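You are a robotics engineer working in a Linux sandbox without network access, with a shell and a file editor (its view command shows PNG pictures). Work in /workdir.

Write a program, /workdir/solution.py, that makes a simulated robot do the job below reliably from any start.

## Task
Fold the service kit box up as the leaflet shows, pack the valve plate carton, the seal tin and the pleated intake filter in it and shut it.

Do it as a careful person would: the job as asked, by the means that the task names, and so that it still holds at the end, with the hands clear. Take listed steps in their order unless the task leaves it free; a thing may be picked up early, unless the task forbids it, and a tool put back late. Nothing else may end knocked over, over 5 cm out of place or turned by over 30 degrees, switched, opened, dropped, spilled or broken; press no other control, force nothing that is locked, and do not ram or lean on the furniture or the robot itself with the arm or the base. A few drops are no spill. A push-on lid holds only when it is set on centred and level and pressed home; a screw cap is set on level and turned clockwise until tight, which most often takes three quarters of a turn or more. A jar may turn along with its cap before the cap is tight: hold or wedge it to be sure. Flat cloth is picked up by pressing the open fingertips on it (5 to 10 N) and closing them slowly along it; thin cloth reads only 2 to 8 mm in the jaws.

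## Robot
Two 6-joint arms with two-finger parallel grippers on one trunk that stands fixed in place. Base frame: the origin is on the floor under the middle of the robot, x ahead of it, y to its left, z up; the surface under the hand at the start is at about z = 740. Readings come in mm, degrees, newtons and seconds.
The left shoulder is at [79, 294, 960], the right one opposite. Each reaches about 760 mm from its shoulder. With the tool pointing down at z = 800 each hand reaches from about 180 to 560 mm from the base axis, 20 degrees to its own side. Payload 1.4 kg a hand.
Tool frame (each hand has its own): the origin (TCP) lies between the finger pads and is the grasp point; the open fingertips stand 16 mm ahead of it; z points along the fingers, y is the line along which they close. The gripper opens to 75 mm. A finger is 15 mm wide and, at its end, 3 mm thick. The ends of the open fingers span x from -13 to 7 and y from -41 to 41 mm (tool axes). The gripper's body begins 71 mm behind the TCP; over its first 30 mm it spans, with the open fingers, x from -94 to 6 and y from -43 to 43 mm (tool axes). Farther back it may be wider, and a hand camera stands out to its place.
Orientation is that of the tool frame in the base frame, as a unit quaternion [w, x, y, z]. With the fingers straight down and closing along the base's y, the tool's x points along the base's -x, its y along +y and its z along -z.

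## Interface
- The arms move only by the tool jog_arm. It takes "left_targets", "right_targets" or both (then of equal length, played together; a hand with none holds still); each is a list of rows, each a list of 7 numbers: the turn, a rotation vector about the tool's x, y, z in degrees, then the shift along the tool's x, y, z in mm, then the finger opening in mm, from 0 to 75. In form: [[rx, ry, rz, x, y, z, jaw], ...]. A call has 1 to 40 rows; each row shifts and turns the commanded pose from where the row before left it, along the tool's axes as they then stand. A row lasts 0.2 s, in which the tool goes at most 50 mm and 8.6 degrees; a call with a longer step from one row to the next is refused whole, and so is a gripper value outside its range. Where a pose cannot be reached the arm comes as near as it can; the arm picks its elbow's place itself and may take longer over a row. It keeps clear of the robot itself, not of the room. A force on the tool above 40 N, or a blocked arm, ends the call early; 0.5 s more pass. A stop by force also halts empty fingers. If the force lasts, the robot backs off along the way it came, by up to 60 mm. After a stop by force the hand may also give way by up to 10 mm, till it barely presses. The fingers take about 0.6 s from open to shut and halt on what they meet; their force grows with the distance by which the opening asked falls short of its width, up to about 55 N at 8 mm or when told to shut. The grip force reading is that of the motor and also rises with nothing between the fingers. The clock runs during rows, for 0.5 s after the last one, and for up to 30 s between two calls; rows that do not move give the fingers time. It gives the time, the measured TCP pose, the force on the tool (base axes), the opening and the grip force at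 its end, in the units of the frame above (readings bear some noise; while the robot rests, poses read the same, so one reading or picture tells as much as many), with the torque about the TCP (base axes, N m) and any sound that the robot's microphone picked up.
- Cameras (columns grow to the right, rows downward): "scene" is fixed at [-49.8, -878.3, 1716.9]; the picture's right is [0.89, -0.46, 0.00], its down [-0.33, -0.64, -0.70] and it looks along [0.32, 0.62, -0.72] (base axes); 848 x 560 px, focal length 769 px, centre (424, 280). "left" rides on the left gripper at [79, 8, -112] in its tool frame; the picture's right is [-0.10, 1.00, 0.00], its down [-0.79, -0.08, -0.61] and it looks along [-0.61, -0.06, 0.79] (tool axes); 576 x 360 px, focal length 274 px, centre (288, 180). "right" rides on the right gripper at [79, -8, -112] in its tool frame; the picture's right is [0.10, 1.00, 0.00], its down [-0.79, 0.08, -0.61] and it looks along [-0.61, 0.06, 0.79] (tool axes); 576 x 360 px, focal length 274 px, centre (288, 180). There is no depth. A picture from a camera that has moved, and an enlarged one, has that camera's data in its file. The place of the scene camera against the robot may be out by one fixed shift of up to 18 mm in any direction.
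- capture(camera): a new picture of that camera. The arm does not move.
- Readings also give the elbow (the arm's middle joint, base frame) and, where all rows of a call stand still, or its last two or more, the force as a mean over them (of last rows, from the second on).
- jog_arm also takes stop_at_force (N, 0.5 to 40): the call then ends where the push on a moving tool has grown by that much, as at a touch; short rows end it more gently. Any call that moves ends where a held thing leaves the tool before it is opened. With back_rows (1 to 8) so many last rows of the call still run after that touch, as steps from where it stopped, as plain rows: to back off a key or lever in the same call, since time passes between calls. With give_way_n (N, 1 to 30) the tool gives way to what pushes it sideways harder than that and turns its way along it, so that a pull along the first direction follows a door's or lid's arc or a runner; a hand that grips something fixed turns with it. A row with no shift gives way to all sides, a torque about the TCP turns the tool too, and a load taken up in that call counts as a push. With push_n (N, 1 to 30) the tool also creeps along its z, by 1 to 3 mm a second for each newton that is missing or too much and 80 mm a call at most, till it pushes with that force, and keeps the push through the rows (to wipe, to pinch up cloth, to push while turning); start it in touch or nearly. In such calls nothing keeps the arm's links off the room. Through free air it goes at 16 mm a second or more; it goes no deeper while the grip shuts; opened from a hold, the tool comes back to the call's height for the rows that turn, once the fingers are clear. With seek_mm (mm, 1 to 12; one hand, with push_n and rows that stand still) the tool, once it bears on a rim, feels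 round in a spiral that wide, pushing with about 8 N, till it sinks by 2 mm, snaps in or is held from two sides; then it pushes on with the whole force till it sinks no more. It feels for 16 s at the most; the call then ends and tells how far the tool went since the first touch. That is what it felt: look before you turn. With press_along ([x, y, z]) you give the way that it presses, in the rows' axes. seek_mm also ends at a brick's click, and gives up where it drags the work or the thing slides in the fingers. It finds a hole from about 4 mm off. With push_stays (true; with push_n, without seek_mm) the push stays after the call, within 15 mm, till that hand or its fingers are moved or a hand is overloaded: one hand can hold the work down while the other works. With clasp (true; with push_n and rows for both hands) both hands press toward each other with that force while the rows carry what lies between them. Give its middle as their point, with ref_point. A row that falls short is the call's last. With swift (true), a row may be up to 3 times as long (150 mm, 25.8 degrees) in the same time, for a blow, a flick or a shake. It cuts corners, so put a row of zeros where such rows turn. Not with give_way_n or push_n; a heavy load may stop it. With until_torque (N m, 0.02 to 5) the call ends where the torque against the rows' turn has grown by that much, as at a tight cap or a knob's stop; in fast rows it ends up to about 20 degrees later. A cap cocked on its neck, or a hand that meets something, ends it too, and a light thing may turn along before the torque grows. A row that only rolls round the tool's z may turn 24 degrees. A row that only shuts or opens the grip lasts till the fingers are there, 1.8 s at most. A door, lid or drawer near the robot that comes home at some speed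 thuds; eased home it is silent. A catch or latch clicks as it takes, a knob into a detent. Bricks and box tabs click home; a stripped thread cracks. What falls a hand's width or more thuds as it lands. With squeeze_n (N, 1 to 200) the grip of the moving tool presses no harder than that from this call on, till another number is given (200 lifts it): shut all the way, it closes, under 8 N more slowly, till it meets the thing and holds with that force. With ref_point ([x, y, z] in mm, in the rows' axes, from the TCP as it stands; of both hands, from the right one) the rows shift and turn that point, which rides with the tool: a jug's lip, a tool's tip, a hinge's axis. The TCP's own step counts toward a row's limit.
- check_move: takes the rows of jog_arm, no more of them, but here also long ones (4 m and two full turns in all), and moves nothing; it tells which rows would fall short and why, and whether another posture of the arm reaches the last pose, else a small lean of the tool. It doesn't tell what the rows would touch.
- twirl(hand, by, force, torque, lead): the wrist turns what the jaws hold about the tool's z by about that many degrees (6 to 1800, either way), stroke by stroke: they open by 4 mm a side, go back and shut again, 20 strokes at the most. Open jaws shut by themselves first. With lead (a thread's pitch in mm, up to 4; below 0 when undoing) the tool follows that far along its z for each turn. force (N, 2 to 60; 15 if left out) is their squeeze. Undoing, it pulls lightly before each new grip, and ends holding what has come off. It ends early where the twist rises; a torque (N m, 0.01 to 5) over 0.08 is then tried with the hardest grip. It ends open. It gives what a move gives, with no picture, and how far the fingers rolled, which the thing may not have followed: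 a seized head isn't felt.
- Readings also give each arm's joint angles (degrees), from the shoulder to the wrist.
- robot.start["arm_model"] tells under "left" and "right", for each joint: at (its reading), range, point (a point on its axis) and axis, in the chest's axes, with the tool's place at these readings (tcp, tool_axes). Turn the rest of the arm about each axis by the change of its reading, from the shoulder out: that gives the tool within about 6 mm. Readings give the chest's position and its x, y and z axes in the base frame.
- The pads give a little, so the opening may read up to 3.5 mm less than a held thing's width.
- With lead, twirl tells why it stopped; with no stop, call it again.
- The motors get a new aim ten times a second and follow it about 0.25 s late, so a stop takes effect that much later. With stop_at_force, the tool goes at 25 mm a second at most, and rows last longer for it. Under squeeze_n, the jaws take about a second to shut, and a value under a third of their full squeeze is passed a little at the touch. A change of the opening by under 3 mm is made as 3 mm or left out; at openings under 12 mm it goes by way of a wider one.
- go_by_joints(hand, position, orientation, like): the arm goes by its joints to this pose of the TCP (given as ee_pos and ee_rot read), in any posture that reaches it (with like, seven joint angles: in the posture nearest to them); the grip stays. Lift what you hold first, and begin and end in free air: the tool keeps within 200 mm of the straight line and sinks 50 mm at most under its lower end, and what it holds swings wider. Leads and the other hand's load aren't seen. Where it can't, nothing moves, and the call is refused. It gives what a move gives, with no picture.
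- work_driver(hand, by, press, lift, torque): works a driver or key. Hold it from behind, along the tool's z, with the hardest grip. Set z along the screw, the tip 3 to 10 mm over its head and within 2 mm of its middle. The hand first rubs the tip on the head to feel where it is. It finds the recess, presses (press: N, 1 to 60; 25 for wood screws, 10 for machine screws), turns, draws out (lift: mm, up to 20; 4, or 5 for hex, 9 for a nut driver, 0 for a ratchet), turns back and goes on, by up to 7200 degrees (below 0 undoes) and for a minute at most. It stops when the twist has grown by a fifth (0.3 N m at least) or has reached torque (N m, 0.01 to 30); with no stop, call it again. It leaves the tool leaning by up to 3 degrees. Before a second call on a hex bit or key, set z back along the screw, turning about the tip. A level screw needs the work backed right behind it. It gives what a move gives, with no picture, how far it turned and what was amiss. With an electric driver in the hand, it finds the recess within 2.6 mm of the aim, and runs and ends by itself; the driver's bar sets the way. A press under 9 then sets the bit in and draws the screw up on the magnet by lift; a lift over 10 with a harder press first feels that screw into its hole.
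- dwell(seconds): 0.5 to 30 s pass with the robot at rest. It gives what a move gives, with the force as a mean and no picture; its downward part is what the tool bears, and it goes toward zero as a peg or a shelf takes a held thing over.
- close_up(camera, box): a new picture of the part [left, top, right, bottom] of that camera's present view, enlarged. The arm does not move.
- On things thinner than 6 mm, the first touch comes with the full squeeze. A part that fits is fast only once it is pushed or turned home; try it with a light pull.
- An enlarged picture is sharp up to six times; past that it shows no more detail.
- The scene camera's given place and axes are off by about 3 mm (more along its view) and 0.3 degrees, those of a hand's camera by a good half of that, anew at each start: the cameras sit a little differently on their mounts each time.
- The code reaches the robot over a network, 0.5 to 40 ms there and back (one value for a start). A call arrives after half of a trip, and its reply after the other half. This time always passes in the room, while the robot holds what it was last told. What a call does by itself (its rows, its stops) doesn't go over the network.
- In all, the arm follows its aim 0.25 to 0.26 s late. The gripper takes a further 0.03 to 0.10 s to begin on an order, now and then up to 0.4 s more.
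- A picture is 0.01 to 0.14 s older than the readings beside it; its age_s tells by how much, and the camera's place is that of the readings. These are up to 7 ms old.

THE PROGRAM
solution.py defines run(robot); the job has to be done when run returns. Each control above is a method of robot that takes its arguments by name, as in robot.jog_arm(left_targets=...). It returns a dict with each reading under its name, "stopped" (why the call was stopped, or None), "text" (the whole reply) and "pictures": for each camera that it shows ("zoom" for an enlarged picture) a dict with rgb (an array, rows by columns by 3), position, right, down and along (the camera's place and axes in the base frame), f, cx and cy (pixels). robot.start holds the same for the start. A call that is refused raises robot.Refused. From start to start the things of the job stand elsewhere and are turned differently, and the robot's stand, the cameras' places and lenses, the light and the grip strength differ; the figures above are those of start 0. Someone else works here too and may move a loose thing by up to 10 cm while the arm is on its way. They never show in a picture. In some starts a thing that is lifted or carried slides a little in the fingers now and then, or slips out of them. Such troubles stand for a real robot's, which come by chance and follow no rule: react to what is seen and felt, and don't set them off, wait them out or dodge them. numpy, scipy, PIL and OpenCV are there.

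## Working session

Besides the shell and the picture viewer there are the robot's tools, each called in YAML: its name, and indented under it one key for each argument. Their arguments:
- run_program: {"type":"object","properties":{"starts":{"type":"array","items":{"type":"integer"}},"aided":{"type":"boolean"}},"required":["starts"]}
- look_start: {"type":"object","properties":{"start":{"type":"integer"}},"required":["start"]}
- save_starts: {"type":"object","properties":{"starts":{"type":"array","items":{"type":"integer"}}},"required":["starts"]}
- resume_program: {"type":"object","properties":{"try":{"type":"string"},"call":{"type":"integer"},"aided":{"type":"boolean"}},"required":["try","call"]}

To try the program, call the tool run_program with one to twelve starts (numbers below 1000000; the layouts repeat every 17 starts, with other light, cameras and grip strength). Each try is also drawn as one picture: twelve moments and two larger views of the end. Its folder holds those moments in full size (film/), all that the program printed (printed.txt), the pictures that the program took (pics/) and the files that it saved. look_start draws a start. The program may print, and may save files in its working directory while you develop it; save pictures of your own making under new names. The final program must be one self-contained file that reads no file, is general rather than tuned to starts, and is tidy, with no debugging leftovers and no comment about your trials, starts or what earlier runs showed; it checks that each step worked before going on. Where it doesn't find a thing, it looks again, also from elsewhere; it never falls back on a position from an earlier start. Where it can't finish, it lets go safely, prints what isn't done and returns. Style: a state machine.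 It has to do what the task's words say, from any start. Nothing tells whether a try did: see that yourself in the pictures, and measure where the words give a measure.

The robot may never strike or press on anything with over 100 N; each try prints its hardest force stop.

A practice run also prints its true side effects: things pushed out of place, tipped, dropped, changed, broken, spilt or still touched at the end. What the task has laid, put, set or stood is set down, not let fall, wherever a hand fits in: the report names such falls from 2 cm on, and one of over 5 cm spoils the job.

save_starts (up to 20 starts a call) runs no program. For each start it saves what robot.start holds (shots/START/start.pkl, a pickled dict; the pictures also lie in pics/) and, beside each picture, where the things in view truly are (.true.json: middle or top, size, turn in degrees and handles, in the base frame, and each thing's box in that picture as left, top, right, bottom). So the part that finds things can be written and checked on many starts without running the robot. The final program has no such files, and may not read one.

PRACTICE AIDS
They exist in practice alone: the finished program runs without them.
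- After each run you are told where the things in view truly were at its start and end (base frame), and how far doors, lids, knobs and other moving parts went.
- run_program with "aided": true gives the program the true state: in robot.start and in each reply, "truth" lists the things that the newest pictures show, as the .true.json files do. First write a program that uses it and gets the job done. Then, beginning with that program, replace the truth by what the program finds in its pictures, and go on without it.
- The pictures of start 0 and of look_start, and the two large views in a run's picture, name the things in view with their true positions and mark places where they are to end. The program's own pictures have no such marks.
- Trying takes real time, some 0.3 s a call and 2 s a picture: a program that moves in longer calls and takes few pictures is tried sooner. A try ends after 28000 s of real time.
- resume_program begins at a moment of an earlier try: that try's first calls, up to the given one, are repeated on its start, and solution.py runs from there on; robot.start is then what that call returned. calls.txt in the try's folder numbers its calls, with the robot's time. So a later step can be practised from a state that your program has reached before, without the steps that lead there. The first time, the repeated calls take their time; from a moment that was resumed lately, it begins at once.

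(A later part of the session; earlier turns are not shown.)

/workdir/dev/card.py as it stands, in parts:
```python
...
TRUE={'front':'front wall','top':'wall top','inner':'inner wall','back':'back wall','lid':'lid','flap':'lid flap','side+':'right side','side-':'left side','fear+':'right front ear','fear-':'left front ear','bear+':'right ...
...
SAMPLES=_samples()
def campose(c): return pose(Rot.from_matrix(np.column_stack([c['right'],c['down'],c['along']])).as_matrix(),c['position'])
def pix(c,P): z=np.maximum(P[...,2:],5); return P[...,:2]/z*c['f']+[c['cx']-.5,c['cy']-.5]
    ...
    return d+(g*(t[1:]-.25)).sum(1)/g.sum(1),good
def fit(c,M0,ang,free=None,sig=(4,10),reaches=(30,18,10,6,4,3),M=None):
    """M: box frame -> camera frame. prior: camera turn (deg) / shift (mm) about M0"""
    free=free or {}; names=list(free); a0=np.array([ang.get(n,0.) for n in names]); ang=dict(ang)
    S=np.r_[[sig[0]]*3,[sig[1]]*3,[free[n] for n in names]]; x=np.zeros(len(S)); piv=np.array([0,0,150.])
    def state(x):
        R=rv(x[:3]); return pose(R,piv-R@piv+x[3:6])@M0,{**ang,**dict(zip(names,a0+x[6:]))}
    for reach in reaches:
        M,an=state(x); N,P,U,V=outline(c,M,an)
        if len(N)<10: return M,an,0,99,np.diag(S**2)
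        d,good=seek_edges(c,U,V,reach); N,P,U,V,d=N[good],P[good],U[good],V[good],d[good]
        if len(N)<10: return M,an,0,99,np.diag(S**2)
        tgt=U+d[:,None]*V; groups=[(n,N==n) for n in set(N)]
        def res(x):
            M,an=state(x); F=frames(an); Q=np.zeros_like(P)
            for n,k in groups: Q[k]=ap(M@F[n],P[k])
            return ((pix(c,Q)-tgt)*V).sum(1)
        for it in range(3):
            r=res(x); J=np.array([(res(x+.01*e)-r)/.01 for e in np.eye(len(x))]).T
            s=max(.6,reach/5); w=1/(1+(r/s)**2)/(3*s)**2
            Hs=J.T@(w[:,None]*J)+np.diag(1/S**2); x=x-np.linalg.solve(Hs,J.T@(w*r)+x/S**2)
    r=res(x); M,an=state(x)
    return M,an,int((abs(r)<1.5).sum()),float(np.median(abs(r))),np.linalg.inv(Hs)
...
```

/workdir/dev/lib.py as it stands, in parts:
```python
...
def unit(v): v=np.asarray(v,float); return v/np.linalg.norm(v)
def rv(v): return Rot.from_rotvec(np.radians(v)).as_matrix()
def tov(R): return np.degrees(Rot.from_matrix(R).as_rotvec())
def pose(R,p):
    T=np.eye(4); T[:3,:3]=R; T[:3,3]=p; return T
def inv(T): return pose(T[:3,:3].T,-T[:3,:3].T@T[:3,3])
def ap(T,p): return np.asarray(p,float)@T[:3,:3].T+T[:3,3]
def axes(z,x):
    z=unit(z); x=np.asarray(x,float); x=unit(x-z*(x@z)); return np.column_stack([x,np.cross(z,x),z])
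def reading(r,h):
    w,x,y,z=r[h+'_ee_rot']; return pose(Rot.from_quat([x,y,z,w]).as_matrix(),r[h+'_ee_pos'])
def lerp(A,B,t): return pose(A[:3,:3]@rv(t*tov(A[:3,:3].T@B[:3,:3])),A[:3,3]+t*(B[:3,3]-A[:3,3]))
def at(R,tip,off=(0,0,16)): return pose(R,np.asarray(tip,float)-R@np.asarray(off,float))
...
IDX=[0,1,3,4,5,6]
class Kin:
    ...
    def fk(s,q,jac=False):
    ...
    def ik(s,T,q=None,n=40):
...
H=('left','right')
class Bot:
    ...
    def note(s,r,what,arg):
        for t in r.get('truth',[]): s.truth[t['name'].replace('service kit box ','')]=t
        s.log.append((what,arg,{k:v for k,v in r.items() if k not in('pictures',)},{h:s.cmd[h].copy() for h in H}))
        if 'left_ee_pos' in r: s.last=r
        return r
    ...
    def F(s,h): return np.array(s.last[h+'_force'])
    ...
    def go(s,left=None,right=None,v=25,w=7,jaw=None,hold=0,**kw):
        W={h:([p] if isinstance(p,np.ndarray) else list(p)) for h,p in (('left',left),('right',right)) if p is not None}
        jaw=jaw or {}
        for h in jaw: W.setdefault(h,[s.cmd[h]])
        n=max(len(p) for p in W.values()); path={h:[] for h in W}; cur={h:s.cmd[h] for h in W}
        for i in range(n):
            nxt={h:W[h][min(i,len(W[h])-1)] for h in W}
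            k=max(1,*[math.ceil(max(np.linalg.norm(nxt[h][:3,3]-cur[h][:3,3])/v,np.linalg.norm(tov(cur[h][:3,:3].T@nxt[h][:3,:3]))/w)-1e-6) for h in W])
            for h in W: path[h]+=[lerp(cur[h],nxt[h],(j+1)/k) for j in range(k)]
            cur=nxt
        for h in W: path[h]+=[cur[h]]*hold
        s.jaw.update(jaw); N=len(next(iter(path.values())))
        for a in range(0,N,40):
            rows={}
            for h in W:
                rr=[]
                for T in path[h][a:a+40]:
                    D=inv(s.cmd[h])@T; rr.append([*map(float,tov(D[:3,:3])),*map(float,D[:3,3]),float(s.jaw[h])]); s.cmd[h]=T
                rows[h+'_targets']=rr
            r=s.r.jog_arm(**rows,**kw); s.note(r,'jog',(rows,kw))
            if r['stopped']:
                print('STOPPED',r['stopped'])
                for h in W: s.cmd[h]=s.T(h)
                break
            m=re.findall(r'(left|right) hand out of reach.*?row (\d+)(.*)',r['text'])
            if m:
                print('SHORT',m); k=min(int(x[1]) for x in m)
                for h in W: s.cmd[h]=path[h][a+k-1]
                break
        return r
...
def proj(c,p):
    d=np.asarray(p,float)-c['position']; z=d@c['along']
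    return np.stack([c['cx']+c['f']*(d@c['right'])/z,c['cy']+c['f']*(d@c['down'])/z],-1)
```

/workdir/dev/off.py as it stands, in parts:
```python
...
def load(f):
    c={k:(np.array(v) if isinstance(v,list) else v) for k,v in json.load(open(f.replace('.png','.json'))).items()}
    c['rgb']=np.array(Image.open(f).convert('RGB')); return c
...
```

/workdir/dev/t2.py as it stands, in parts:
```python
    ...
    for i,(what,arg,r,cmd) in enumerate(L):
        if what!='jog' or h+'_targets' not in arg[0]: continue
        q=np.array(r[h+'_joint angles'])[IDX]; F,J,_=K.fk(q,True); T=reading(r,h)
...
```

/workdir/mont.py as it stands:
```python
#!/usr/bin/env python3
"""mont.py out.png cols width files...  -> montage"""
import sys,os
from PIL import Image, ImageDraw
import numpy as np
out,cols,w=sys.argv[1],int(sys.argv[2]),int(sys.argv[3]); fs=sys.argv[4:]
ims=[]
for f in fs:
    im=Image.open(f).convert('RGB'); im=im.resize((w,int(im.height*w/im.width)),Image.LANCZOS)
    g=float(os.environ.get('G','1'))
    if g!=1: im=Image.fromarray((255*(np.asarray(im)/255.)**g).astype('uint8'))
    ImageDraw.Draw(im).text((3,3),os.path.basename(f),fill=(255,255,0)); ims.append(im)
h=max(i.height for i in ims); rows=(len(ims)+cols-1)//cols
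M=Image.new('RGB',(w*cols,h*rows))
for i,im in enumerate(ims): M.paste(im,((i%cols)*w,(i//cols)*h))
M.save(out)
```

View /workdir/v/a.png

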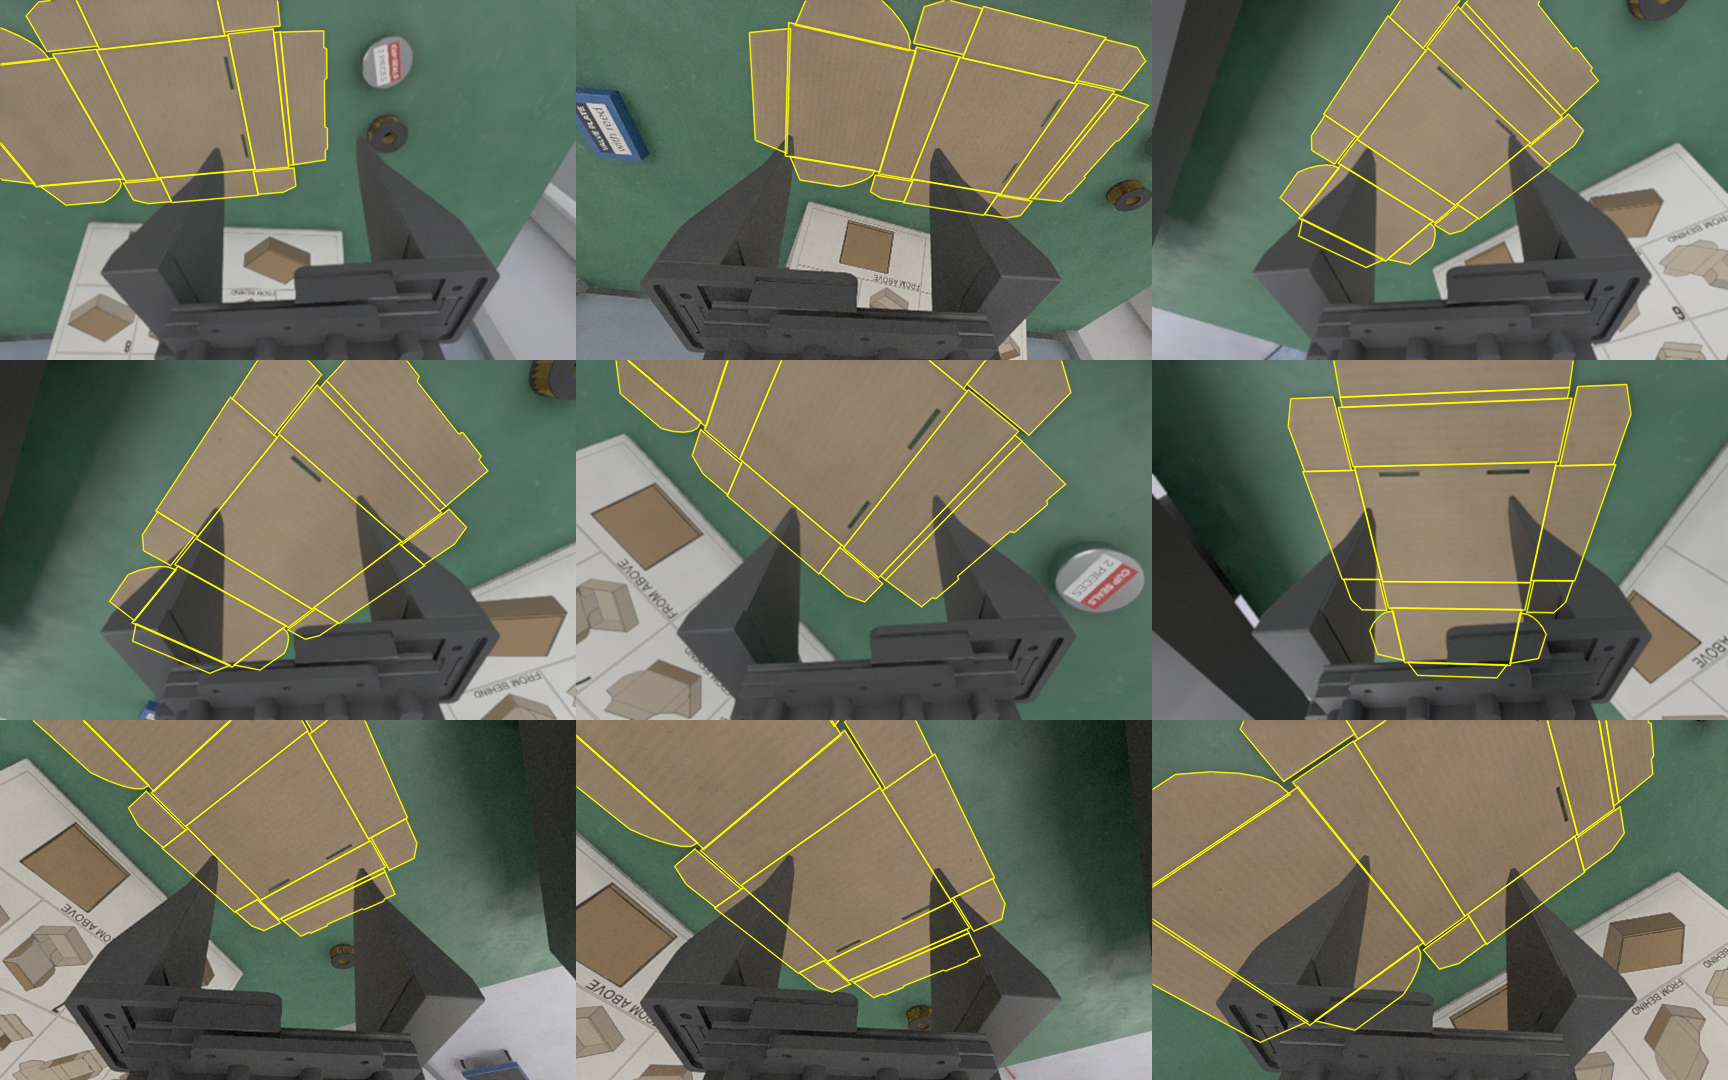

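```bash
cd /workdir/dev; cat > t4.py <<'EOF'
from off import *
from card import *
for run,st in (('004_start12',12),('004_start1',1),('006_start6',6)):
    L=pickle.load(open(f'../runs/{run}/log.pkl','rb')); t=L[0][2]['truth'][0]; B=pose(rv([0,0,t['yaw']]),[*t['centre'][:2],740])
    S=pickle.load(open(f'../shots/{st}/start.pkl','rb'))
    rs=[L[0][2]]*2; last=None
    for l in L:
        if l[0]=='pic' and l[1][0] in H: rs.append(last)
        if 'clock' in l[2]: last=l[2]
    fs=sorted(glob.glob(f'../runs/{run}/pics/*_left.png')+glob.glob(f'../runs/{run}/pics/*_right.png'))
    for h in H:
      K=Kin(S,h)
      for f,r in zip(fs,rs):
        if h not in f: continue
        c=load(f); C=campose(c)
        M,an,n,e,cov=fit(c,inv(C)@B,{})
        Ct=B@inv(M); T=reading(r,h); Tt=Ct@inv(C)@T; q=np.array(r[h+'_joint angles'])[IDX]
        print(st,f[-13:],n,'dq',K.ik(Tt,q)[0]-K.ik(T,q)[0],'q',q,'F',r[h+'_force'],ap(inv(B),ap(Tt,[0,0,16])), (inv(T)@C)[:3,3])
EOF
python3 t4.py
```

```text
12 /000_left.png 186 dq [ 0.3  0.  -0.8  1.4  0.5  0.9] q [15.9 13.3 96.6 70.1 90.4 15.5] F [0.4, 0.1, -0.1] [  56.3 -128.1  197.8] [  79.1    8.3 -111.5]
12 /007_left.png 233 dq [-0.4  0.2 -1.1  1.8  0.6  0.6] q [ 32.2  17.6  93.1  69.6  90.  -12.2] F [-6.5, 2.7, -2.8] [ 65.8 -66.7 190. ] [  79.6    7.3 -111.3]
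12 /009_left.png 184 dq [ 0.1  0.  -1.3  3.   0.7  0.7] q [ 32.3  22.2 104.2  54.9  89.9 -12.2] F [0.3, -0.2, 2.6] [ 72.  -66.7 118.6] [  79.2    8.  -111.1]
12 /012_left.png 159 dq [ 0.5  0.5 -2.1  3.1  0.9 -0.3] q [  6.2  27.6 105.5  45.   64.9  46.3] F [2.5, -1.1, 0.7] [  4.6 -74.4 108.3] [  78.6    8.6 -111.5]
12 /014_left.png 115 dq [-0.3  0.6 -1.7  2.4  0.3  1.1] q [ 28.3  29.   97.3  55.4  88.8 -60.1] F [7.4, -3.3, -1.4] [  4.5 -83.9 102. ] [  79.2    7.3 -111.3]
12 000_right.png 267 dq [ 1.  -0.3  0.6 -1.2  1.  -3.9] q [35.  22.  84.9 73.  90.2 34.1] F [-0.7, 0.3, -0.3] [ 68.  171.  192.3] [  79.1   -8.3 -112.1]
12 018_right.png 190 dq [ 0.9 -0.1  0.8 -2.1  1.3 -3.7] q [49.6 45.9 48.4 83.4 89.5  4.9] F [-7.1, -6.9, -3.4] [ 54.   51.  183.9] [  79.2   -8.7 -112.3]
12 020_right.png 161 dq [ 0.9  0.2  0.2  0.1  1.2 -3.9] q [49.9 46.  65.3 69.3 89.5  5. ] F [1.8, 0.7, 1.5] [ 67.8  64.9 112.3] [  79.1   -8.3 -111.9]
12 023_right.png 140 dq [ 0.8 -0.   0.3 -0.2  1.3 -5.5] q [29.6 36.2 94.5 38.3 68.1 71.9] F [7.6, 4.3, -1.6] [12.8 78.6 88.3] [  78.3   -8.  -112.5]
12 025_right.png 130 dq [ 0.7  0.3  0.4 -0.8  1.  -3.3] q [ 46.3  53.6  56.3  71.9  88.9 -42.1] F [8.5, 8.8, 0.1] [ 2.4 78.1 90.4] [  79.2   -8.2 -111.8]
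1 /000_left.png 234 dq [ 2.8 -4.4  5.2 -5.9  0.4  8. ] q [44.3 17.4 78.2 85.1 90.5 43.6] F [0.1, 1.1, -0.4] [119.7 -73.2 251.1] [  79.1    7.2 -111.4]
1 /007_left.png 231 dq [ 2.3 -4.2  6.4 -7.1  0.3  7.3] q [50.9 33.7 69.6 75.3 89.5  5.8] F [-4.1, 5.8, -2.7] [ 78.1 -22.7 182.6] [  79.     7.4 -112.2]
1 /009_left.png 232 dq [ 2.2 -3.6  5.6 -6.5  0.2  7.3] q [51.1 37.1 82.  62.7 89.5  6. ] F [-0.2, -0.2, 2.1] [ 87.6 -29.4 107.2] [  78.1    7.2 -110.4]
1 /012_left.png 145 dq [ 1.5 -3.8  4.5 -5.6  0.8  6.4] q [ 29.2  28.  107.2  33.9  68.3  71.4] F [6.8, -4.2, -1.4] [ 23.9 -62.9 103.6] [  78.8    7.  -111.5]
1 /014_left.png 153 dq [ 1.4 -3.4  5.5 -6.2 -0.   7.1] q [ 47.4  42.4  76.1  63.5  88.8 -40.3] F [7.2, -7.5, -0.4] [ 32.  -64.7  94.3] [  79.     8.3 -111.6]
1 000_right.png 176 dq [ 0.4  2.1 -2.5  3.   2.1  1.4] q [20.3 19.5 88.4 72.  89.3 19.8] F [0.1, -0.7, 0.1] [-29.9 114.5 194.3] [  78.2   -7.9 -112.2]
1 018_right.png 173 dq [ 0.1  1.7 -1.6  2.7  2.3  1. ] q [38.7 15.5 96.2 68.9 89.3 -6.8] F [-4.8, -3.4, -1.8] [ 42.5  80.8 183.8] [  78.8   -7.9 -112. ]
1 020_right.png 140 dq [ 0.1  1.5 -1.4  2.9  2.4  0.9] q [ 38.9  20.1 107.6  53.8  89.3  -6.6] F [-0.2, 0.4, 1.8] [ 46.1  84.7 111. ] [  77.9   -8.5 -111.6]
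1 023_right.png 122 dq [ 0.5  2.4 -3.3  4.3  2.1  0.7] q [ 11.   22.1 115.3  39.4  65.3  51.7] F [6.3, 1.7, -2.1] [-15.1  77.3  94.7] [  78.2   -7.  -112.4]
1 025_right.png 140 dq [-0.3  1.3 -1.4  2.8  2.3  1. ] q [ 34.8  25.3 102.6  54.1  89.  -52.8] F [6.1, 3.7, -0.8] [-16.7  89.4 100.3] [  78.9   -8.5 -112.3]
6 /000_left.png 212 dq [ 1.   1.3 -2.   2.1  2.4 -1.9] q [31.3 16.1 84.2 79.7 89.8 30.7] F [-0.4, -1.7, -0.2] [ 115.4 -191.9  234.6] [  78.8    7.6 -111.4]
6 /003_left.png 136 dq [-0.3  0.8 -0.9  2.9  2.1 -2.8] q [ 65.3  23.6 111.3  25.4  90.1 -15.8] F [0.6, 0.1, 2.7] [152.3 -20.4  73.5] [  78.7    8.4 -111.2]
6 /013_left.png 91 dq [-0.2  0.3 -1.2  3.5  2.  -2.8] q [ 65.5  33.5 115.6  10.7  90.2 -16.5] F [-1.0, 0.2, 8.1] [150.  -16.4   6.1] [  79.     7.6 -111.4]
6 /020_left.png 84 dq [ 0.2  0.5 -1.4  3.6  1.7 -2.7] q [ 62.4  35.6 110.9  16.9  84.5 -19.3] F [-10.0, 6.1, 10.1] [149.3 -16.4   5.3] [  79.1    7.9 -111.9]
6 000_right.png 196 dq [-1.5 -0.6 -0.2  1.4 -0.1  5.2] q [14.2 10.9 90.  79.3 89.5 13.9] F [0.4, -0.9, -0.1] [ 30.7 146.6 240.5] [  79.2   -7.3 -112.2]
6 004_right.png 165 dq [-1.8 -0.1 -1.   2.5 -0.3  5.2] q [  8.5  16.9 122.3  33.5  73.  -66.6] F [-0.1, 1.0, 3.2] [-16.  159.7  70.2] [  78.2   -9.9 -111.4]
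```

```bash
cd /workdir
cd dev; python3 - <<'EOF'
s=open('card.py').read()
s=s.replace("def fit(c,M0,ang,free=None,sig=(4,10),reaches=(30,18,10,6,4,3),M=None):","""PIV=np.array([0,0,150.])
def nudge(x): R=rv(x[:3]); return pose(R,PIV-R@PIV+x[3:6])
def nudge_of(D): return np.r_[tov(D[:3,:3]),ap(D,PIV)-PIV]
def fit(c,M0,ang,free=None,prior=np.diag([16.]*3+[100.]*3),reaches=(30,18,10,6,4,3)):""")
s=s.replace("""    S=np.r_[[sig[0]]*3,[sig[1]]*3,[free[n] for n in names]]; x=np.zeros(len(S)); piv=np.array([0,0,150.])
    def state(x):
        R=rv(x[:3]); return pose(R,piv-R@piv+x[3:6])@M0,{**ang,**dict(zip(names,a0+x[6:]))}
""","""    S=np.diag(np.r_[np.zeros(6),[free[n]**2 for n in names]]); S[:6,:6]=prior; W=np.linalg.inv(S); x=np.zeros(len(S))
    def state(x): return nudge(x)@M0,{**ang,**dict(zip(names,a0+x[6:]))}
""").replace("np.diag(S**2)","S").replace("np.diag(1/S**2)","W").replace("x/S**2","W@x")
open('card.py','w').write(s)
EOF
cat > core.py <<'EOF'
from card import *
KP=np.array([80,80,80,10,10,10.])
TIP=np.array([0,0,16.])
class Arm:
    def __init__(s,start,h):
        s.h=h; s.K=Kin(start,h); s.cmd=reading(start,h); s.qr=s.K.ik(s.cmd)[0]; s.qc=s.qr.copy(); s.qd=s.qr.copy()
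        s.mount=inv(s.cmd)@campose(start['pictures'][h]) if h in start['pictures'] else None
        s.jaw=75.; s.F=np.zeros(3); s.pt=TIP; s.dir=np.zeros(6); s.off=np.zeros(6); s.run=np.zeros(6)
        s.band=np.array([[.4,1.3,1.0,1.7,1.0,1.7],[.4,1.3,1.2,1.7,1.0,1.7]]); s.qpic=s.qr.copy(); s.trim=np.zeros(6)
    def T(s): return s.K.fk(s.qr+s.off)
    def aim(s): return s.K.fk(s.qd+s.off)
    def load(s,q,F,pt):
        T,J,_=s.K.fk(q,True); return np.degrees((J[:3].T@F+J[3:].T@np.cross(T[:3,:3]@pt,F))/1000/KP)
    def step(s,T,F,pt):
        q,err=s.K.ik(T,s.qd+s.off); qd=q-s.off; dq=qd-s.qd
        s.run=np.where(dq*s.run<-1e-4,0,s.run)+dq
        s.dir=np.clip(s.dir+dq*5/s.band.mean(0),-1,1); s.qd=qd
        return qd+s.load(q,F,pt)+s.dir*np.where(s.dir>0,s.band[0],s.band[1])+s.trim,err
class Way:
    def __init__(s,T,F=(0,0,0),jaw=None,pt=TIP): s.T=T; s.F=np.array(F,float); s.jaw=jaw; s.pt=np.array(pt,float)
class Rig:
    EPS=np.array([.25,.3,.4,.6,.3,.6])
    def __init__(s,robot):
        s.r=robot; s.last=robot.start; s.arm={h:Arm(robot.start,h) for h in H}; s.n=0
        s.x=np.zeros(27); s.P=np.diag(np.r_[np.tile(np.r_[[1.5,2.5,3,3.5,2,4],s.EPS],2),100,100,30]**2)
        s.ang={}; s.truth={}; s.log=[]; s.note(robot.start,'start',None); s.scene=robot.start['pictures'].get('scene')
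    def note(s,r,what,arg):
        for t in r.get('truth',[]): s.truth[t['name'].replace('service kit box ','')]=t
        if 'left_ee_pos' in r:
            s.last=r
            for h,a in s.arm.items(): a.qr=a.K.ik(reading(r,h),np.array(r[h+'_joint angles'])[IDX])[0]
        s.log.append((what,arg,{k:v for k,v in r.items() if k!='pictures'},{h:dict(qr=a.qr.copy(),qd=a.qd.copy(),qc=a.qc.copy(),off=a.off.copy(),F=a.F.copy(),run=a.run.copy()) for h,a in s.arm.items()}))
        s.n=len(s.log)-1
        return r
    def B(s,x=None):
        x=s.x if x is None else x; return pose(rv([0,0,x[26]]),[x[24],x[25],740.])
    def loosen(s,mm,deg): s.P[24:,24:]+=np.diag([mm**2,mm**2,deg**2])
    def go(s,left=None,right=None,v=25,w=6,hold=0,**kw):
        W={h:[(p if isinstance(p,Way) else Way(p)) for p in (ps if isinstance(ps,list) else [ps])] for h,ps in (('left',left),('right',right)) if ps is not None}
        steps=[]; cur={h:Way(s.arm[h].aim(),s.arm[h].F,s.arm[h].jaw,s.arm[h].pt) for h in W}
        for i in range(max(len(p) for p in W.values())):
            nxt={h:W[h][min(i,len(W[h])-1)] for h in W}
            k=max(1,*[math.ceil(max(np.linalg.norm(nxt[h].T[:3,3]-cur[h].T[:3,3])/v,np.linalg.norm(tov(cur[h].T[:3,:3].T@nxt[h].T[:3,:3]))/w,np.linalg.norm(nxt[h].F-cur[h].F)/5)-1e-6) for h in W])
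            for h in W:
                if nxt[h].jaw is None: nxt[h].jaw=cur[h].jaw
            for j in range(k):
                t=(j+1)/k; st={}
                for h in W:
                    a,c,n=s.arm[h],cur[h],nxt[h]
                    qc,err=a.step(lerp(c.T,n.T,t),c.F+t*(n.F-c.F),n.pt)
                    if err>3: print('IK',h,round(err),a.qd)
                    st[h]=(qc,c.jaw+t*(n.jaw-c.jaw))
                steps.append(st)
            cur=nxt
        for h in W: s.arm[h].F,s.arm[h].pt=cur[h].F,cur[h].pt
        return s.play(steps+[steps[-1]]*hold,**kw)
    def play(s,steps,**kw):
        hs=list(steps[0]); rows=[]; prev={h:s.arm[h].cmd for h in hs}
        for st in steps:
            T={h:s.arm[h].K.fk(st[h][0]) for h in hs}
            k=max(1,*[math.ceil(max(np.linalg.norm(T[h][:3,3]-prev[h][:3,3])/49,np.linalg.norm(tov(prev[h][:3,:3].T@T[h][:3,:3]))/8.5)) for h in hs])
            rows+=[{h:(lerp(prev[h],T[h],(j+1)/k),st[h][1]) for h in hs} for j in range(k)]; prev=T
        for i in range(0,len(rows),40):
            part=rows[i:i+40]; arg={}
            for h in hs:
                c=s.arm[h].cmd; arg[h+'_targets']=[]
                for row in part:
                    D=inv(c)@row[h][0]; c=row[h][0]; arg[h+'_targets'].append([*map(float,tov(D[:3,:3])),*map(float,D[:3,3]),float(np.clip(row[h][1],0,75))])
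            r=s.r.jog_arm(**arg,**kw); short=re.findall(r'(left|right) hand out of reach.*?row (\d+)(.*)',r['text'])
            row=part[min(int(m[1]) for m in short)-1 if short else -1]
            for h in hs: a=s.arm[h]; a.cmd,a.jaw=row[h]; a.qc=a.K.ik(a.cmd,a.qc)[0]
            s.note(r,'jog',(arg,kw))
            snd=[l for l in r['text'].split('\n') if not re.match(r'(left|right)(_| joints allow)|chest|clock',l)]
            if snd: print('TEXT',snd)
            if r['stopped'] or short:
                print('STOP',r['stopped'])
                for h in hs:
                    a=s.arm[h]; a.qd=a.qr.copy()
                    if r['stopped'] or h in [m[0] for m in short]: a.cmd=reading(r,h); a.qc=a.qr.copy(); a.F=np.zeros(3)
                return False
        for h in hs:
            a=s.arm[h]
            if not a.F.any():
                e=a.qc-a.qr
                for j in range(6):
                    if abs(a.run[j])>3 and abs(e[j])<4 and e[j]*a.run[j]>-.3: i=int(a.run[j]<0); a.band[i,j]+=.35*(e[j]*np.sign(a.run[j])-a.band[i,j])
            a.run[:]=0
        return True
    def settle(s,*hs,tol=1.5,n=3):
        for it in range(n):
            st={}
            for h in hs:
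                a=s.arm[h]; T,A=a.T(),a.aim()
                if np.linalg.norm(ap(T,a.pt)-ap(A,a.pt))<tol: continue
                e=a.qd-a.qr; lag=a.qc-a.qr; sg=np.sign(e); band=np.where(e>0,a.band[0],a.band[1])
                qc=np.where(lag*sg>.6*band,a.qc+e,a.qd+sg*band*.9); big=abs(e)>np.array([.08,.08,.08,.15,.15,.4])
                st[h]=(np.where(big,qc,a.qc),a.jaw); a.dir=np.where(big,sg,a.dir)
            if not st: return
            s.play([st]*2)
    def snap(s,cam,box=None):
        r=s.r.capture(camera=cam) if box is None else s.r.close_up(camera=cam,box=[int(b) for b in box])
        s.note(r,'pic',(cam,box)); return next(iter(r['pictures'].values()))
    def see(s,h,c=None,free=None,**kw):
        c=s.snap(h) if c is None else c; a=s.arm[h]; o=12*H.index(h); q=a.K.ik(campose(c)@inv(a.mount),a.qr)[0]
        rho=np.exp(-abs(q-a.qpic)/25-np.linalg.norm(q-a.qpic)/60); a.qpic=q; e=slice(o+6,o+12)
        s.x[e]*=rho; s.P[e]*=rho[:,None]; s.P[:,e]*=rho; s.P[e,e]+=np.diag((1-rho**2)*s.EPS**2)
        view=lambda x:inv(a.K.fk(q+x[o:o+6]+x[e])@a.mount)@s.B(x)
        def slope(x): Mi=inv(view(x)); return np.array([nudge_of(view(x+.01*d)@Mi)/.01 for d in np.eye(27)]).T
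        G=slope(s.x); S=G@s.P@G.T+np.diag([.05]*3+[.3]*3)**2; M0=view(s.x)
        sd=c['f']*np.sqrt(np.radians(1)**2*(S[0,0]+S[1,1])+(S[3,3]+S[4,4])/200**2)
        M,an,n,err,cov=fit(c,M0,s.ang,free,S,[k for k in (30,18,10) if k<3*sd or k==10]+[6,4,3])
        if n>=30 and err<.6:
            x=s.x.copy(); Rm=np.linalg.inv(np.linalg.inv(cov[:6,:6])-.999*np.linalg.inv(S)); z=nudge_of(M@inv(M0)); z=z+Rm@np.linalg.solve(S,z)
            Mz=None
            for it in range(3):
                G=slope(x); K=s.P@G.T@np.linalg.inv(G@s.P@G.T+Rm+np.diag([.05]*3+[.3]*3)**2)
                x=s.x+K@(z-nudge_of(view(x)@inv(M0))+G@(x-s.x))
            s.x=x; s.P=s.P-K@G@s.P; s.P=(s.P+s.P.T)/2; s.ang.update(an)
            for k,g in enumerate(H): s.arm[g].off=s.x[12*k:12*k+6]+s.x[12*k+6:12*k+12]
        print('see',h,s.n,n,round(err,2),'B',s.x[24:],'jump',nudge_of(M@inv(M0)),{k:round(an[k]) for k in free or {}})
        return n
    # development helpers
    def save(s): pickle.dump(s.log,open('log.pkl','wb'))
    def state(s):
        s.save(); d={k:v for k,v in s.__dict__.items() if k not in('r','log')}; d['log']=[]; pickle.dump(d,open(f'state_{s.n+getattr(s,"n0",0)}.pkl','wb')); print('STATE',s.n+getattr(s,'n0',0))
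    def zoom(s,p,half=100):
        c=s.scene; p=ap(s.B(),p); u=proj(c,p); k=half*c['f']/np.linalg.norm(p-c['position'])
        x=np.clip(u[0],k*1.5,848-k*1.5); y=np.clip(u[1],k,560-k)
        return s.snap('scene',[x-k*1.5,y-k,x+k*1.5,y+k])
    def tang(s): return {k:s.truth[n]['now'] for k,n in TRUE.items() if n in s.truth}
    def show(s,tag,*hs):
        t=s.truth.get('service kit box',{}); B=s.B(); o=f'{tag} #{s.n+getattr(s,"n0",0)}'
        for h in hs:
            a=s.arm[h]; p=ap(a.T(),a.pt); o+=f" {h[0]} {ap(inv(B),p)} e{B[:3,:3].T@(p-ap(a.aim(),a.pt))} F{B[:3,:3].T@s.last[h+'_force']} g{s.last[h+'_finger_gap']}"
        print(o,'|',[int(v) for v in t.get('centre',[])],t.get('yaw'),t.get('tilt'),' '.join(f'{k}={v:.0f}' for k,v in s.tang().items() if abs(v)>.6))
    def way(s,p,z,x,F=(0,0,0),jaw=None,pt=TIP):
        B=s.B(); R=B[:3,:3]; return Way(at(axes(R@np.array(z,float),R@np.array(x,float)),ap(B,p),pt),R@np.array(F,float),jaw,pt)
def begin(robot,state=None):
    g=Rig(robot)
    if state:
        d=pickle.load(open(state,'rb')); g.__dict__.update(d); g.n0=int(state.split('_')[-1][:-4]); g.note(robot.start,'start',None); return g
    t=g.truth['service kit box']; g.x[24:]=[*t['centre'][:2],t['yaw']]; g.P[24:,24:]=np.diag([1,1,.2])
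    for h in H: g.see(h,robot.start['pictures'][h])
    return g
EOF
cd ..; cat > solution.py <<'EOF'
import sys; sys.path.insert(0,'/workdir/dev')
from core import *
def run(robot):
    g=begin(robot); W=g.way
    zr,xr=[0,-.35,-1],[0,1,0]
    zl,xl=[0,0,-1],[0,-1,0]
    g.go(left=W([100,0,60],zl,xl,jaw=75),right=W([-20,170,60],zr,xr,jaw=60),v=40,hold=1); g.show('a',*H)
    g.see('left'); g.see('right'); g.snap('scene')
    # left tool y = z x x
    R=axes(zl,xl); print('tool y in box',R[:,1]); sg=np.sign(R[0,1])
    inner=[0,-sg*37.5,16]
    g.go(left=W([66,0,14],zl,xl,pt=inner),v=15,hold=1); g.show('b','left'); g.settle('left'); g.show('b2','left'); g.see('left')
    g.go(left=W([66,0,14],zl,xl,pt=inner),v=15,hold=1); g.settle('left'); g.show('b3','left')
    g.go(left=[W([66,0,1],zl,xl,pt=inner),W([66,0,1],zl,xl,F=[0,0,-10],pt=[0,0,16]) if 0 else W([66+37.5,0,1],zl,xl,F=[0,0,-10])],v=5,hold=1); g.show('dn','left')
    g.zoom([110,0,20],60); g.see('left'); g.show('dn','left'); g.state()
    for jaw in (70,66,63):
        g.go(left=W([66+jaw/2,0,1],zl,xl,F=[0,0,-10],jaw=jaw),hold=1); g.show('cl','left')
    g.zoom([110,0,20],60); g.snap('left')
    for th in (10,20,30,45,60):
        e=np.array([86.5+48.5*np.cos(np.radians(th))-66,0,48.5*np.sin(np.radians(th))]); jaw=np.linalg.norm(e)-5; e=unit(e)
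        g.go(left=W([66,0,2],[e[2],0,-e[0]],xl,F=[0,0,-10],jaw=jaw,pt=[0,-sg*jaw/2,16]),w=3,hold=1); g.show(f'th{th}','left')
        if th in(20,60): g.zoom([110,0,20],60); g.snap('left')
    g.go(left=W([66,0,2],[e[2],0,-e[0]],xl,F=[0,0,-5],jaw=75,pt=[0,-sg*37.5,16]),w=3,hold=1); g.show(f'open','left')
    g.note(robot.dwell(seconds=4),'dwell',5); g.show('wait',"left")
    print(g.arm['left'].band); g.save()
EOF
```

```text
(no output)
```

run_program:
  starts: [6]
  aided: true

```text
start 6: the program ran to its end; ended at 26 s after 32 calls; force stops 0; side effects: none; picture: runs/007_start6/film.png
truly, at the start (base frame, mm): service kit box middle [384.0, -87.0, 741.0], turned 168.0 degrees; valve plate carton middle [414.0, -471.0, 749.0], turned 103.0 degrees; service kit box inside top [383.0, -89.0, 743.0], turned 168.0 degrees; seal tin middle [338.0, 272.0, 750.0], turned 96.0 degrees; pleated intake filter middle [457.0, 211.0, 751.0], turned 125.0 degrees; service kit box lid middle [345.0, -270.0, 741.0], turned to 0.0 degrees (shut 90.0, open 0.0); service kit box back wall middle [364.0, -181.0, 741.0], turned to -0.0 degrees (shut 90.0, open 0.0); service kit box right front ear middle [295.0, 31.0, 741.0], turned to -0.0 degrees (shut 90.0, open 0.0); service kit box right lid wing middle [247.0, -252.0, 741.0], turned to 0.0 degrees (shut 90.0, open 0.0); service kit box right back ear middle [256.0, -158.0, 741.0], turned to 0.0 degrees (shut 90.0, open 0.0); service kit box inner wall middle [414.0, 60.0, 741.0], turned to 0.0 degrees (shut 90.0, open 0.0); service kit box wall top middle [409.0, 33.0, 741.0], turned to -0.0 degrees (shut 90.0, open 0.0); service kit box lid flap middle [328.0, -354.0, 741.0], turned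 to 0.0 degrees (shut 90.0, open 0.0); service kit box left lid wing middle [443.0, -293.0, 741.0], turned to 0.0 degrees (shut 90.0, open 0.0); service kit box front wall middle [403.0, 7.0, 741.0], turned to -0.0 degrees (shut 90.0, open 0.0); service kit box left back ear middle [472.0, -203.0, 741.0], turned to 0.0 degrees (shut 90.0, open 0.0)
truly, at the end (base frame, mm): service kit box middle [384.0, -87.0, 741.0], turned 168.0 degrees; valve plate carton middle [414.0, -471.0, 749.0], turned 103.0 degrees; service kit box inside top [383.0, -89.0, 743.0], turned 168.0 degrees; seal tin middle [338.0, 272.0, 750.0], turned 96.0 degrees; service kit box right side middle [275.0, -65.0, 741.0], turned to 0.0 degrees (shut 90.0, open 0.0); service kit box lid middle [345.0, -270.0, 741.0], turned to 0.0 degrees (shut 90.0, open 0.0); service kit box right front ear middle [295.0, 31.0, 741.0], turned to -0.0 degrees (shut 90.0, open 0.0); service kit box right back ear middle [256.0, -158.0, 741.0], turned to 0.0 degrees (shut 90.0, open 0.0); service kit box back wall middle [364.0, -181.0, 741.0], turned to -0.0 degrees (shut 90.0, open 0.0); service kit box left lid wing middle [443.0, -293.0, 741.0], turned to 0.0 degrees (shut 90.0, open 0.0); service kit box lid flap middle [328.0, -354.0, 741.0], turned to 0.0 degrees (shut 90.0, open 0.0); service kit box left back ear middle [472.0, -203.0, 741.0], turned to 0.0 degrees (shut 90.0, open 0.0); service kit box right lid wing middle [247.0, -252.0, 741.0], turned to 0.0 degrees (shut 90.0, open 0.0); service kit box front wall middle [403.0, 7.0, 741.0], turned to -0.0 degrees (shut 90.0, open 0.0); service kit box wall top middle [409.0, 33.0, 741.0], turned to -0.0 degrees (shut 90.0, open 0.0); service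 kit box inner wall middle [414.0, 60.0, 741.0], turned to 0.0 degrees (shut 90.0, open 0.0)
truly, parts that move: service kit box lid turns from 90 (shut) to 0 (open) degrees: 0 at the start, 0 to 0 on the way, 0 at the end; service kit box back wall turns from 90 (shut) to 0 (open) degrees: -0 at the start, -0 to -0 on the way, -0 at the end; service kit box right front ear turns from 90 (shut) to 0 (open) degrees: -0 at the start, -0 to -0 on the way, -0 at the end; service kit box right lid wing turns from 90 (shut) to 0 (open) degrees: 0 at the start, 0 to 0 on the way, 0 at the end; service kit box right back ear turns from 90 (shut) to 0 (open) degrees: 0 at the start, 0 to 0 on the way, 0 at the end; service kit box inner wall turns from 90 (shut) to 0 (open) degrees: 0 at the start, 0 to 0 on the way, 0 at the end; service kit box wall top turns from 90 (shut) to 0 (open) degrees: -0 at the start, -0 to -0 on the way, -0 at the end; service kit box lid flap turns from 90 (shut) to 0 (open) degrees: 0 at the start, 0 to 0 on the way, 0 at the end
.0 degrees)']
STOP None
th10 #22 l [74.5 -2.3  8.4] e[0. 0. 0.] F[ 1.6 -2.7  1.2] g66.0 | [384, -87, 741] 168.0 0 
TEXT ['left hand out of reach, approached as far as the arm can: row 1 (row 1: the arm would meet the other arm; short by 12.0 mm and 6.0 degrees)']
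STOP None
th20 #23 l [74.9 -2.3  8.4] e[0. 0. 0.] F[ 1.3 -1.9  2.5] g66.0 | [384, -87, 741] 168.0 0 
TEXT ['left hand out of reach, approached as far as the arm can: row 1 (row 1: the arm would meet the other arm; short by 10.0 mm and 5.0 degrees)']
STOP None
th30 #26 l [75.5 -2.4  8.3] e[0. 0. 0.] F[ 2.6 -2.8  3.4] g66.0 | [384, -87, 741] 168.0 0 
IK left 42 [ 55.8  83.7  17.7  85.5  72.  -45.6]
IK left 73 [ 55.1  78.5  28.2  85.5  70.3 -47. ]
IK left 79 [ 54.4  78.8  28.2  82.8  68.7 -48.3]
IK left 86 [ 53.7  79.1  28.2  81.2  67.1 -49.7]
TEXT ['left hand out of reach, approached as far as the arm can: row 1 (row 1: the arm would meet the other arm; short by 8.0 mm and 5.0 degrees)']
STOP None
th45 #27 l [76.8 -2.4  8.2] e[0. 0. 0.] F[ 1.8 -2.3  2.6] g63.0 | [384, -87, 741] 168.0 0 
IK left 35 [ 55.9  82.8  19.9  85.5  72.1 -45.4]
IK left 65 [ 55.2  78.4  28.5  85.5  70.5 -46.6]
IK left 77 [ 54.5  78.8  28.5  83.3  68.9 -47.9]
IK left 84 [ 53.8  79.   28.5  81.5  67.3 -49.3]
IK left 91 [ 53.2  79.2  28.5  80.4  65.9 -50.6]
IK left 98 [ 52.6  79.4  28.5  79.8  64.4 -51.9]
IK left 106 [ 52.   79.6  28.5  79.4  63.1 -53.3]
IK left 114 [ 51.4  79.8  28.5  79.   61.8 -54.6]
TEXT ['left hand out of reach, approached as far as the arm can: row 1 (row 1: the arm would meet the other arm; short by 8.0 mm and 5.0 degrees)']
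STOP None
th60 #28 l [78.5 -2.5  8.1] e[0. 0. 0.] F[ 1.2 -2.7  2.7] g63.0 | [384, -87, 741] 168.0 0 
IK left 21 [ 56.2  79.7  25.7  85.5  72.1 -45.1]
IK left 68 [ 55.5  79.4  25.6  85.5  70.4 -46.3]
IK left 89 [ 54.8  79.6  25.6  85.2  68.8 -47.7]
IK left 96 [ 54.2  79.8  25.6  82.8  67.2 -49. ]
IK left 103 [ 53.6  79.9  25.6  81.6  65.7 -50.3]
IK left 110 [ 53.   80.1  25.6  80.8  64.3 -51.7]
IK left 118 [ 52.4  80.2  25.6  80.2  62.9 -53.1]
IK left 126 [ 51.9  80.4  25.6  79.9  61.6 -54.4]
TEXT ['left hand out of reach, approached as far as the arm can: row 1 (row 1: the arm would meet the other arm; short by 7.0 mm and 5.0 degrees)']
STOP None
open #31 l [69.3 -2.6  8. ] e[0. 0. 0.] F[ 1.2 -3.5  2.2] g63.0 | [384, -87, 741] 168.0 0 
wait #32 l [69.5 -2.8  7.7] e[ 0.2 -0.1 -0.4] F[ 1.  -1.9  2.5] g63.0 | [384, -87, 741] 168.0 0 
[[0.3 1.4 1.  1.7 1.  1.7]
 [0.4 1.3 1.2 1.2 1.  1.4]]
```

```bash
cd /workdir; head -32 runs/007_start6/printed.txt | cut -c1-220;  P=runs/007_start6/pics; ls $P | grep png | tr '\n' ' '; G=0.7 ./mont.py v/b.png 3 600 $P/00[1-9]_scene.png $P/01*.png
```

```text
see left 0 208 0.09 B [384.  -86.9 168. ] jump [-0.1 -0.3 -3.9 -3.5  0.2  0.4] {}
see right 0 197 0.08 B [384.  -86.9 168.1] jump [-0.5  4.2 -5.3  4.9 -0.2  5.7] {}
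a #1 l [98.   7.  59.3] e[-2.   7.  -0.7] F[ 6.1 -7.7  0.4] g75.0 r [-20.7 169.1  55.4] e[-0.7 -0.9 -4.6] F[ 0.5 -1.2  3.2] g60.0 | [384, -87, 741] 168.0 0 
see left 2 119 0.17 B [383.7 -86.6 168. ] jump [-0.8  0.2  0.8 -2.3  7.8  5.1] {}
see right 3 161 0.13 B [383.7 -86.5 168. ] jump [ 0.1 -0.2 -0.4  1.1  0.5  1.3] {}
tool y in box [-1. -0. -0.]
b #5 l [69.3 -0.7 10.6] e[ 3.3 -0.7 -3.4] F[-1.  -0.4  2. ] g75.0 | [384, -87, 741] 168.0 0 
b2 #8 l [74.5 -7.9  9.8] e[ 8.5 -7.9 -4.2] F[-3.1  2.2 -1.9] g75.0 | [384, -87, 741] 168.0 0 
see left 9 90 0.15 B [383.6 -86.4 167.9] jump [-0.1  0.1  0.  -1.8  1.4  0.5] {}
b3 #13 l [68.  -2.3 10.9] e[ 2.  -2.3 -3.1] F[ 1.4 -1.2  2.5] g75.0 | [384, -87, 741] 168.0 0 
TEXT ['left hand out of reach, approached as far as the arm can: row 2 (row 2: the arm would meet the other arm; short by 4.0 mm and 0.0 degrees)']
STOP None
dn #14 l [105.7  -1.6   8.5] e[0. 0. 0.] F[ 0.9 -1.9  2.3] g75.0 | [384, -87, 741] 168.0 0 
see left 16 94 0.16 B [383.5 -86.4 168. ] jump [-0.1  0.2 -0.   0.7  0.   1. ] {}
dn #16 l [106.3  -1.9   9.2] e[0. 0. 0.] F[ 0.9 -1.9  2.3] g75.0 | [384, -87, 741] 168.0 0 
STATE 16
TEXT ['left hand out of reach, approached as far as the arm can: row 1 (row 1: the arm would meet the other arm; short by 25.0 mm and 2.0 degrees)']
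STOP None
cl #17 l [106.   -1.6   9. ] e[0. 0. 0.] F[ 0.8 -2.2  2.2] g75.0 | [384, -87, 741] 168.0 0 
TEXT ['left hand out of reach, approached as far as the arm can: row 1 (row 1: the arm would meet the other arm; short by 26.0 mm and 2.0 degrees)']
STOP None
cl #18 l [106.3  -1.8   8.5] e[0. 0. 0.] F[ 2.4 -2.7  3. ] g69.0 | [384, -87, 741] 168.0 0 
TEXT ['left hand out of reach, approached as far as the arm can: row 1 (row 1: the arm would meet the other arm; short by 25.0 mm and 2.0 degrees)']
STOP None
cl #19 l [106.4  -1.8   8.4] e[0. 0. 0.] F[ 1.9 -3.1  3.2] g66.0 | [384, -87, 741] 168.0 0 
TEXT ['left hand out of reach, approached as far as the arm can: row 1 (row 1: the arm would meet the other arm; short by 17.0 mm and 6.0 degrees)']
STOP None
th10 #22 l [74.5 -2.3  8.4] e[0. 0. 0.] F[ 1.6 -2.7  1.2] g66.0 | [384, -87, 741] 168.0 0 
TEXT ['left hand out of reach, approached as far as the arm can: row 1 (row 1: the arm would meet the other arm; short by 12.0 mm and 6.0 degrees)']
STOP None
th20 #23 l [74.9 -2.3  8.4] e[0. 0. 0.] F[ 1.3 -1.9  2.5] g66.0 | [384, -87, 741] 168.0 0 
TEXT ['left hand out of reach, approached as far as the arm can: row 1 (row 1: the arm would meet the other arm; short by 10.0 mm and 5.0 degrees)']
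000_left.png 000_right.png 000_scene.png 002_left.png 003_right.png 004_scene.png 009_left.png 016_zoom.png 017_left.png 022_zoom.png 023_left.png 026_zoom.png 027_left.png 032_zoom.png 033_left.png 
```

View /workdir/v/b.png

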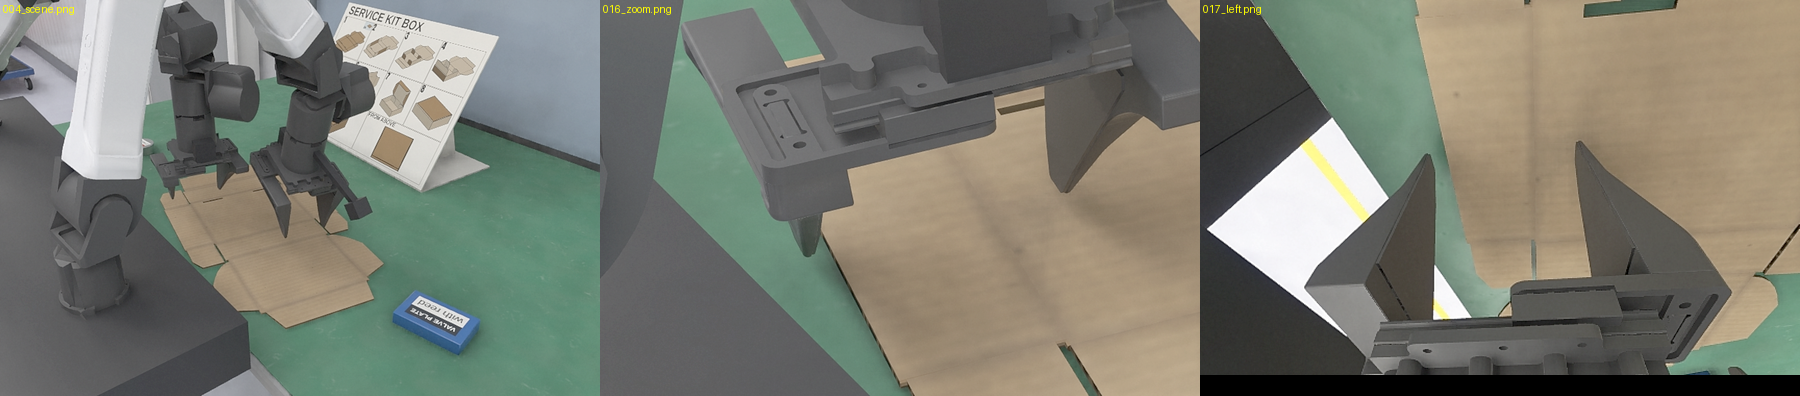

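```bash
cd /workdir/dev; cat > jl.py <<'EOF'
import sys
from off import *
np.set_printoptions(precision=2)
L=pickle.load(open(f'../runs/{sys.argv[1]}/log.pkl','rb')); h=sys.argv[2]; a,b=int(sys.argv[3]),int(sys.argv[4]); p=L[0][3][h]
for i,l in enumerate(L):
    d=l[3][h]
    if a<=i<=b and l[0] in('jog','dwell'): print(i,l[2]['clock'],'dqc',d['qc']-p['qc'],'dqr',d['qr']-p['qr'],'lag',d['qc']-d['qr'],'err',d['qr']-d['qd'])
    p=d
EOF
python3 jl.py 007_start6 left 0 14
```

```text
1 4.4 dqc [ 30.23  34.21 -13.28 -23.76  -3.18 -70.41] dqr [ 30.06  32.88 -12.1  -23.38  -2.72 -69.69] lag [ 0.17  1.32 -1.18 -0.38 -0.45 -0.72] err [ 0.23 -0.03 -0.   -1.33 -0.55 -0.98]
5 6.2 dqc [ 1.26  3.54  6.48 -8.39 -0.11  4.23] dqr [ 1.16  3.16  5.79 -8.96 -0.05  2.86] lag [ 0.28  1.71 -0.49  0.19 -0.52  0.65] err [ 0.04 -0.4   1.49 -1.43 -0.48  1.05]
6 7.1 dqc [-0.    0.4  -2.08  2.77  1.9  -2.92] dqr [ 0.05  0.37 -0.88  2.08  1.04 -1.54] lag [ 0.23  1.74 -1.68  0.88  0.34 -0.73] err [ 0.09 -0.03  0.61  0.65  0.56 -0.49]
7 8.0 dqc [-0.68  0.   -0.61 -2.64 -1.8   2.75] dqr [-0.28  0.16 -0.93 -1.52 -0.64  1.64] lag [-0.18  1.58 -1.36 -0.24 -0.82  0.38] err [-0.18  0.13 -0.33 -0.87 -0.08  1.15]
8 8.9 dqc [ 0.65 -2.88  2.59  2.64 -0.   -2.75] dqr [ 0.25 -0.17  1.51  1.93 -0.28 -1.76] lag [ 0.22 -1.13 -0.28  0.47 -0.54 -0.61] err [ 0.06 -0.04  1.19  1.06 -0.36 -0.61]
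10 10.0 dqc [ 0.25 -0.41  0.51 -0.68  0.03  1.61] dqr [ 0.21  0.07 -0.15  0.07 -0.    0.45] lag [ 0.26 -1.61  0.38 -0.28 -0.5   0.56] err [ 0.06  0.31  0.6   1.25 -0.39 -0.49]
11 10.9 dqc [-0.   -0.31 -2.06 -2.09  1.79  1.46] dqr [ 0.04 -0.68 -0.2  -2.17  0.73  1.56] lag [ 0.22 -1.24 -1.48 -0.2   0.56  0.45] err [ 0.1  -0.37  0.41 -0.91  0.34  1.08]
12 11.8 dqc [-0.68  2.91 -0.4   2.64 -1.8  -2.75] dqr [-0.22  0.16 -0.86  1.99 -0.69 -1.7 ] lag [-0.24  1.5  -1.02  0.44 -0.55 -0.6 ] err [-0.12 -0.2  -0.45  1.08 -0.35 -0.62]
13 12.8 dqc [ 0.65  0.2   2.38 -2.64  1.8   2.75] dqr [ 0.25  0.07  1.59 -2.12  0.72  1.72] lag [ 0.15  1.64 -0.23 -0.07  0.52  0.43] err [ 0.13 -0.13  1.14 -1.04  0.38  1.1 ]
14 13.7 dqc [ 0.03  0.87  0.49 -1.44  0.1   0.17] dqr [ 0.05  0.37 -0.14 -0.1   0.09  0.12] lag [ 0.13  2.13  0.4  -1.41  0.54  0.48] err [ 0.19 -1.16  0.43  0.82  0.46  1.22]
```

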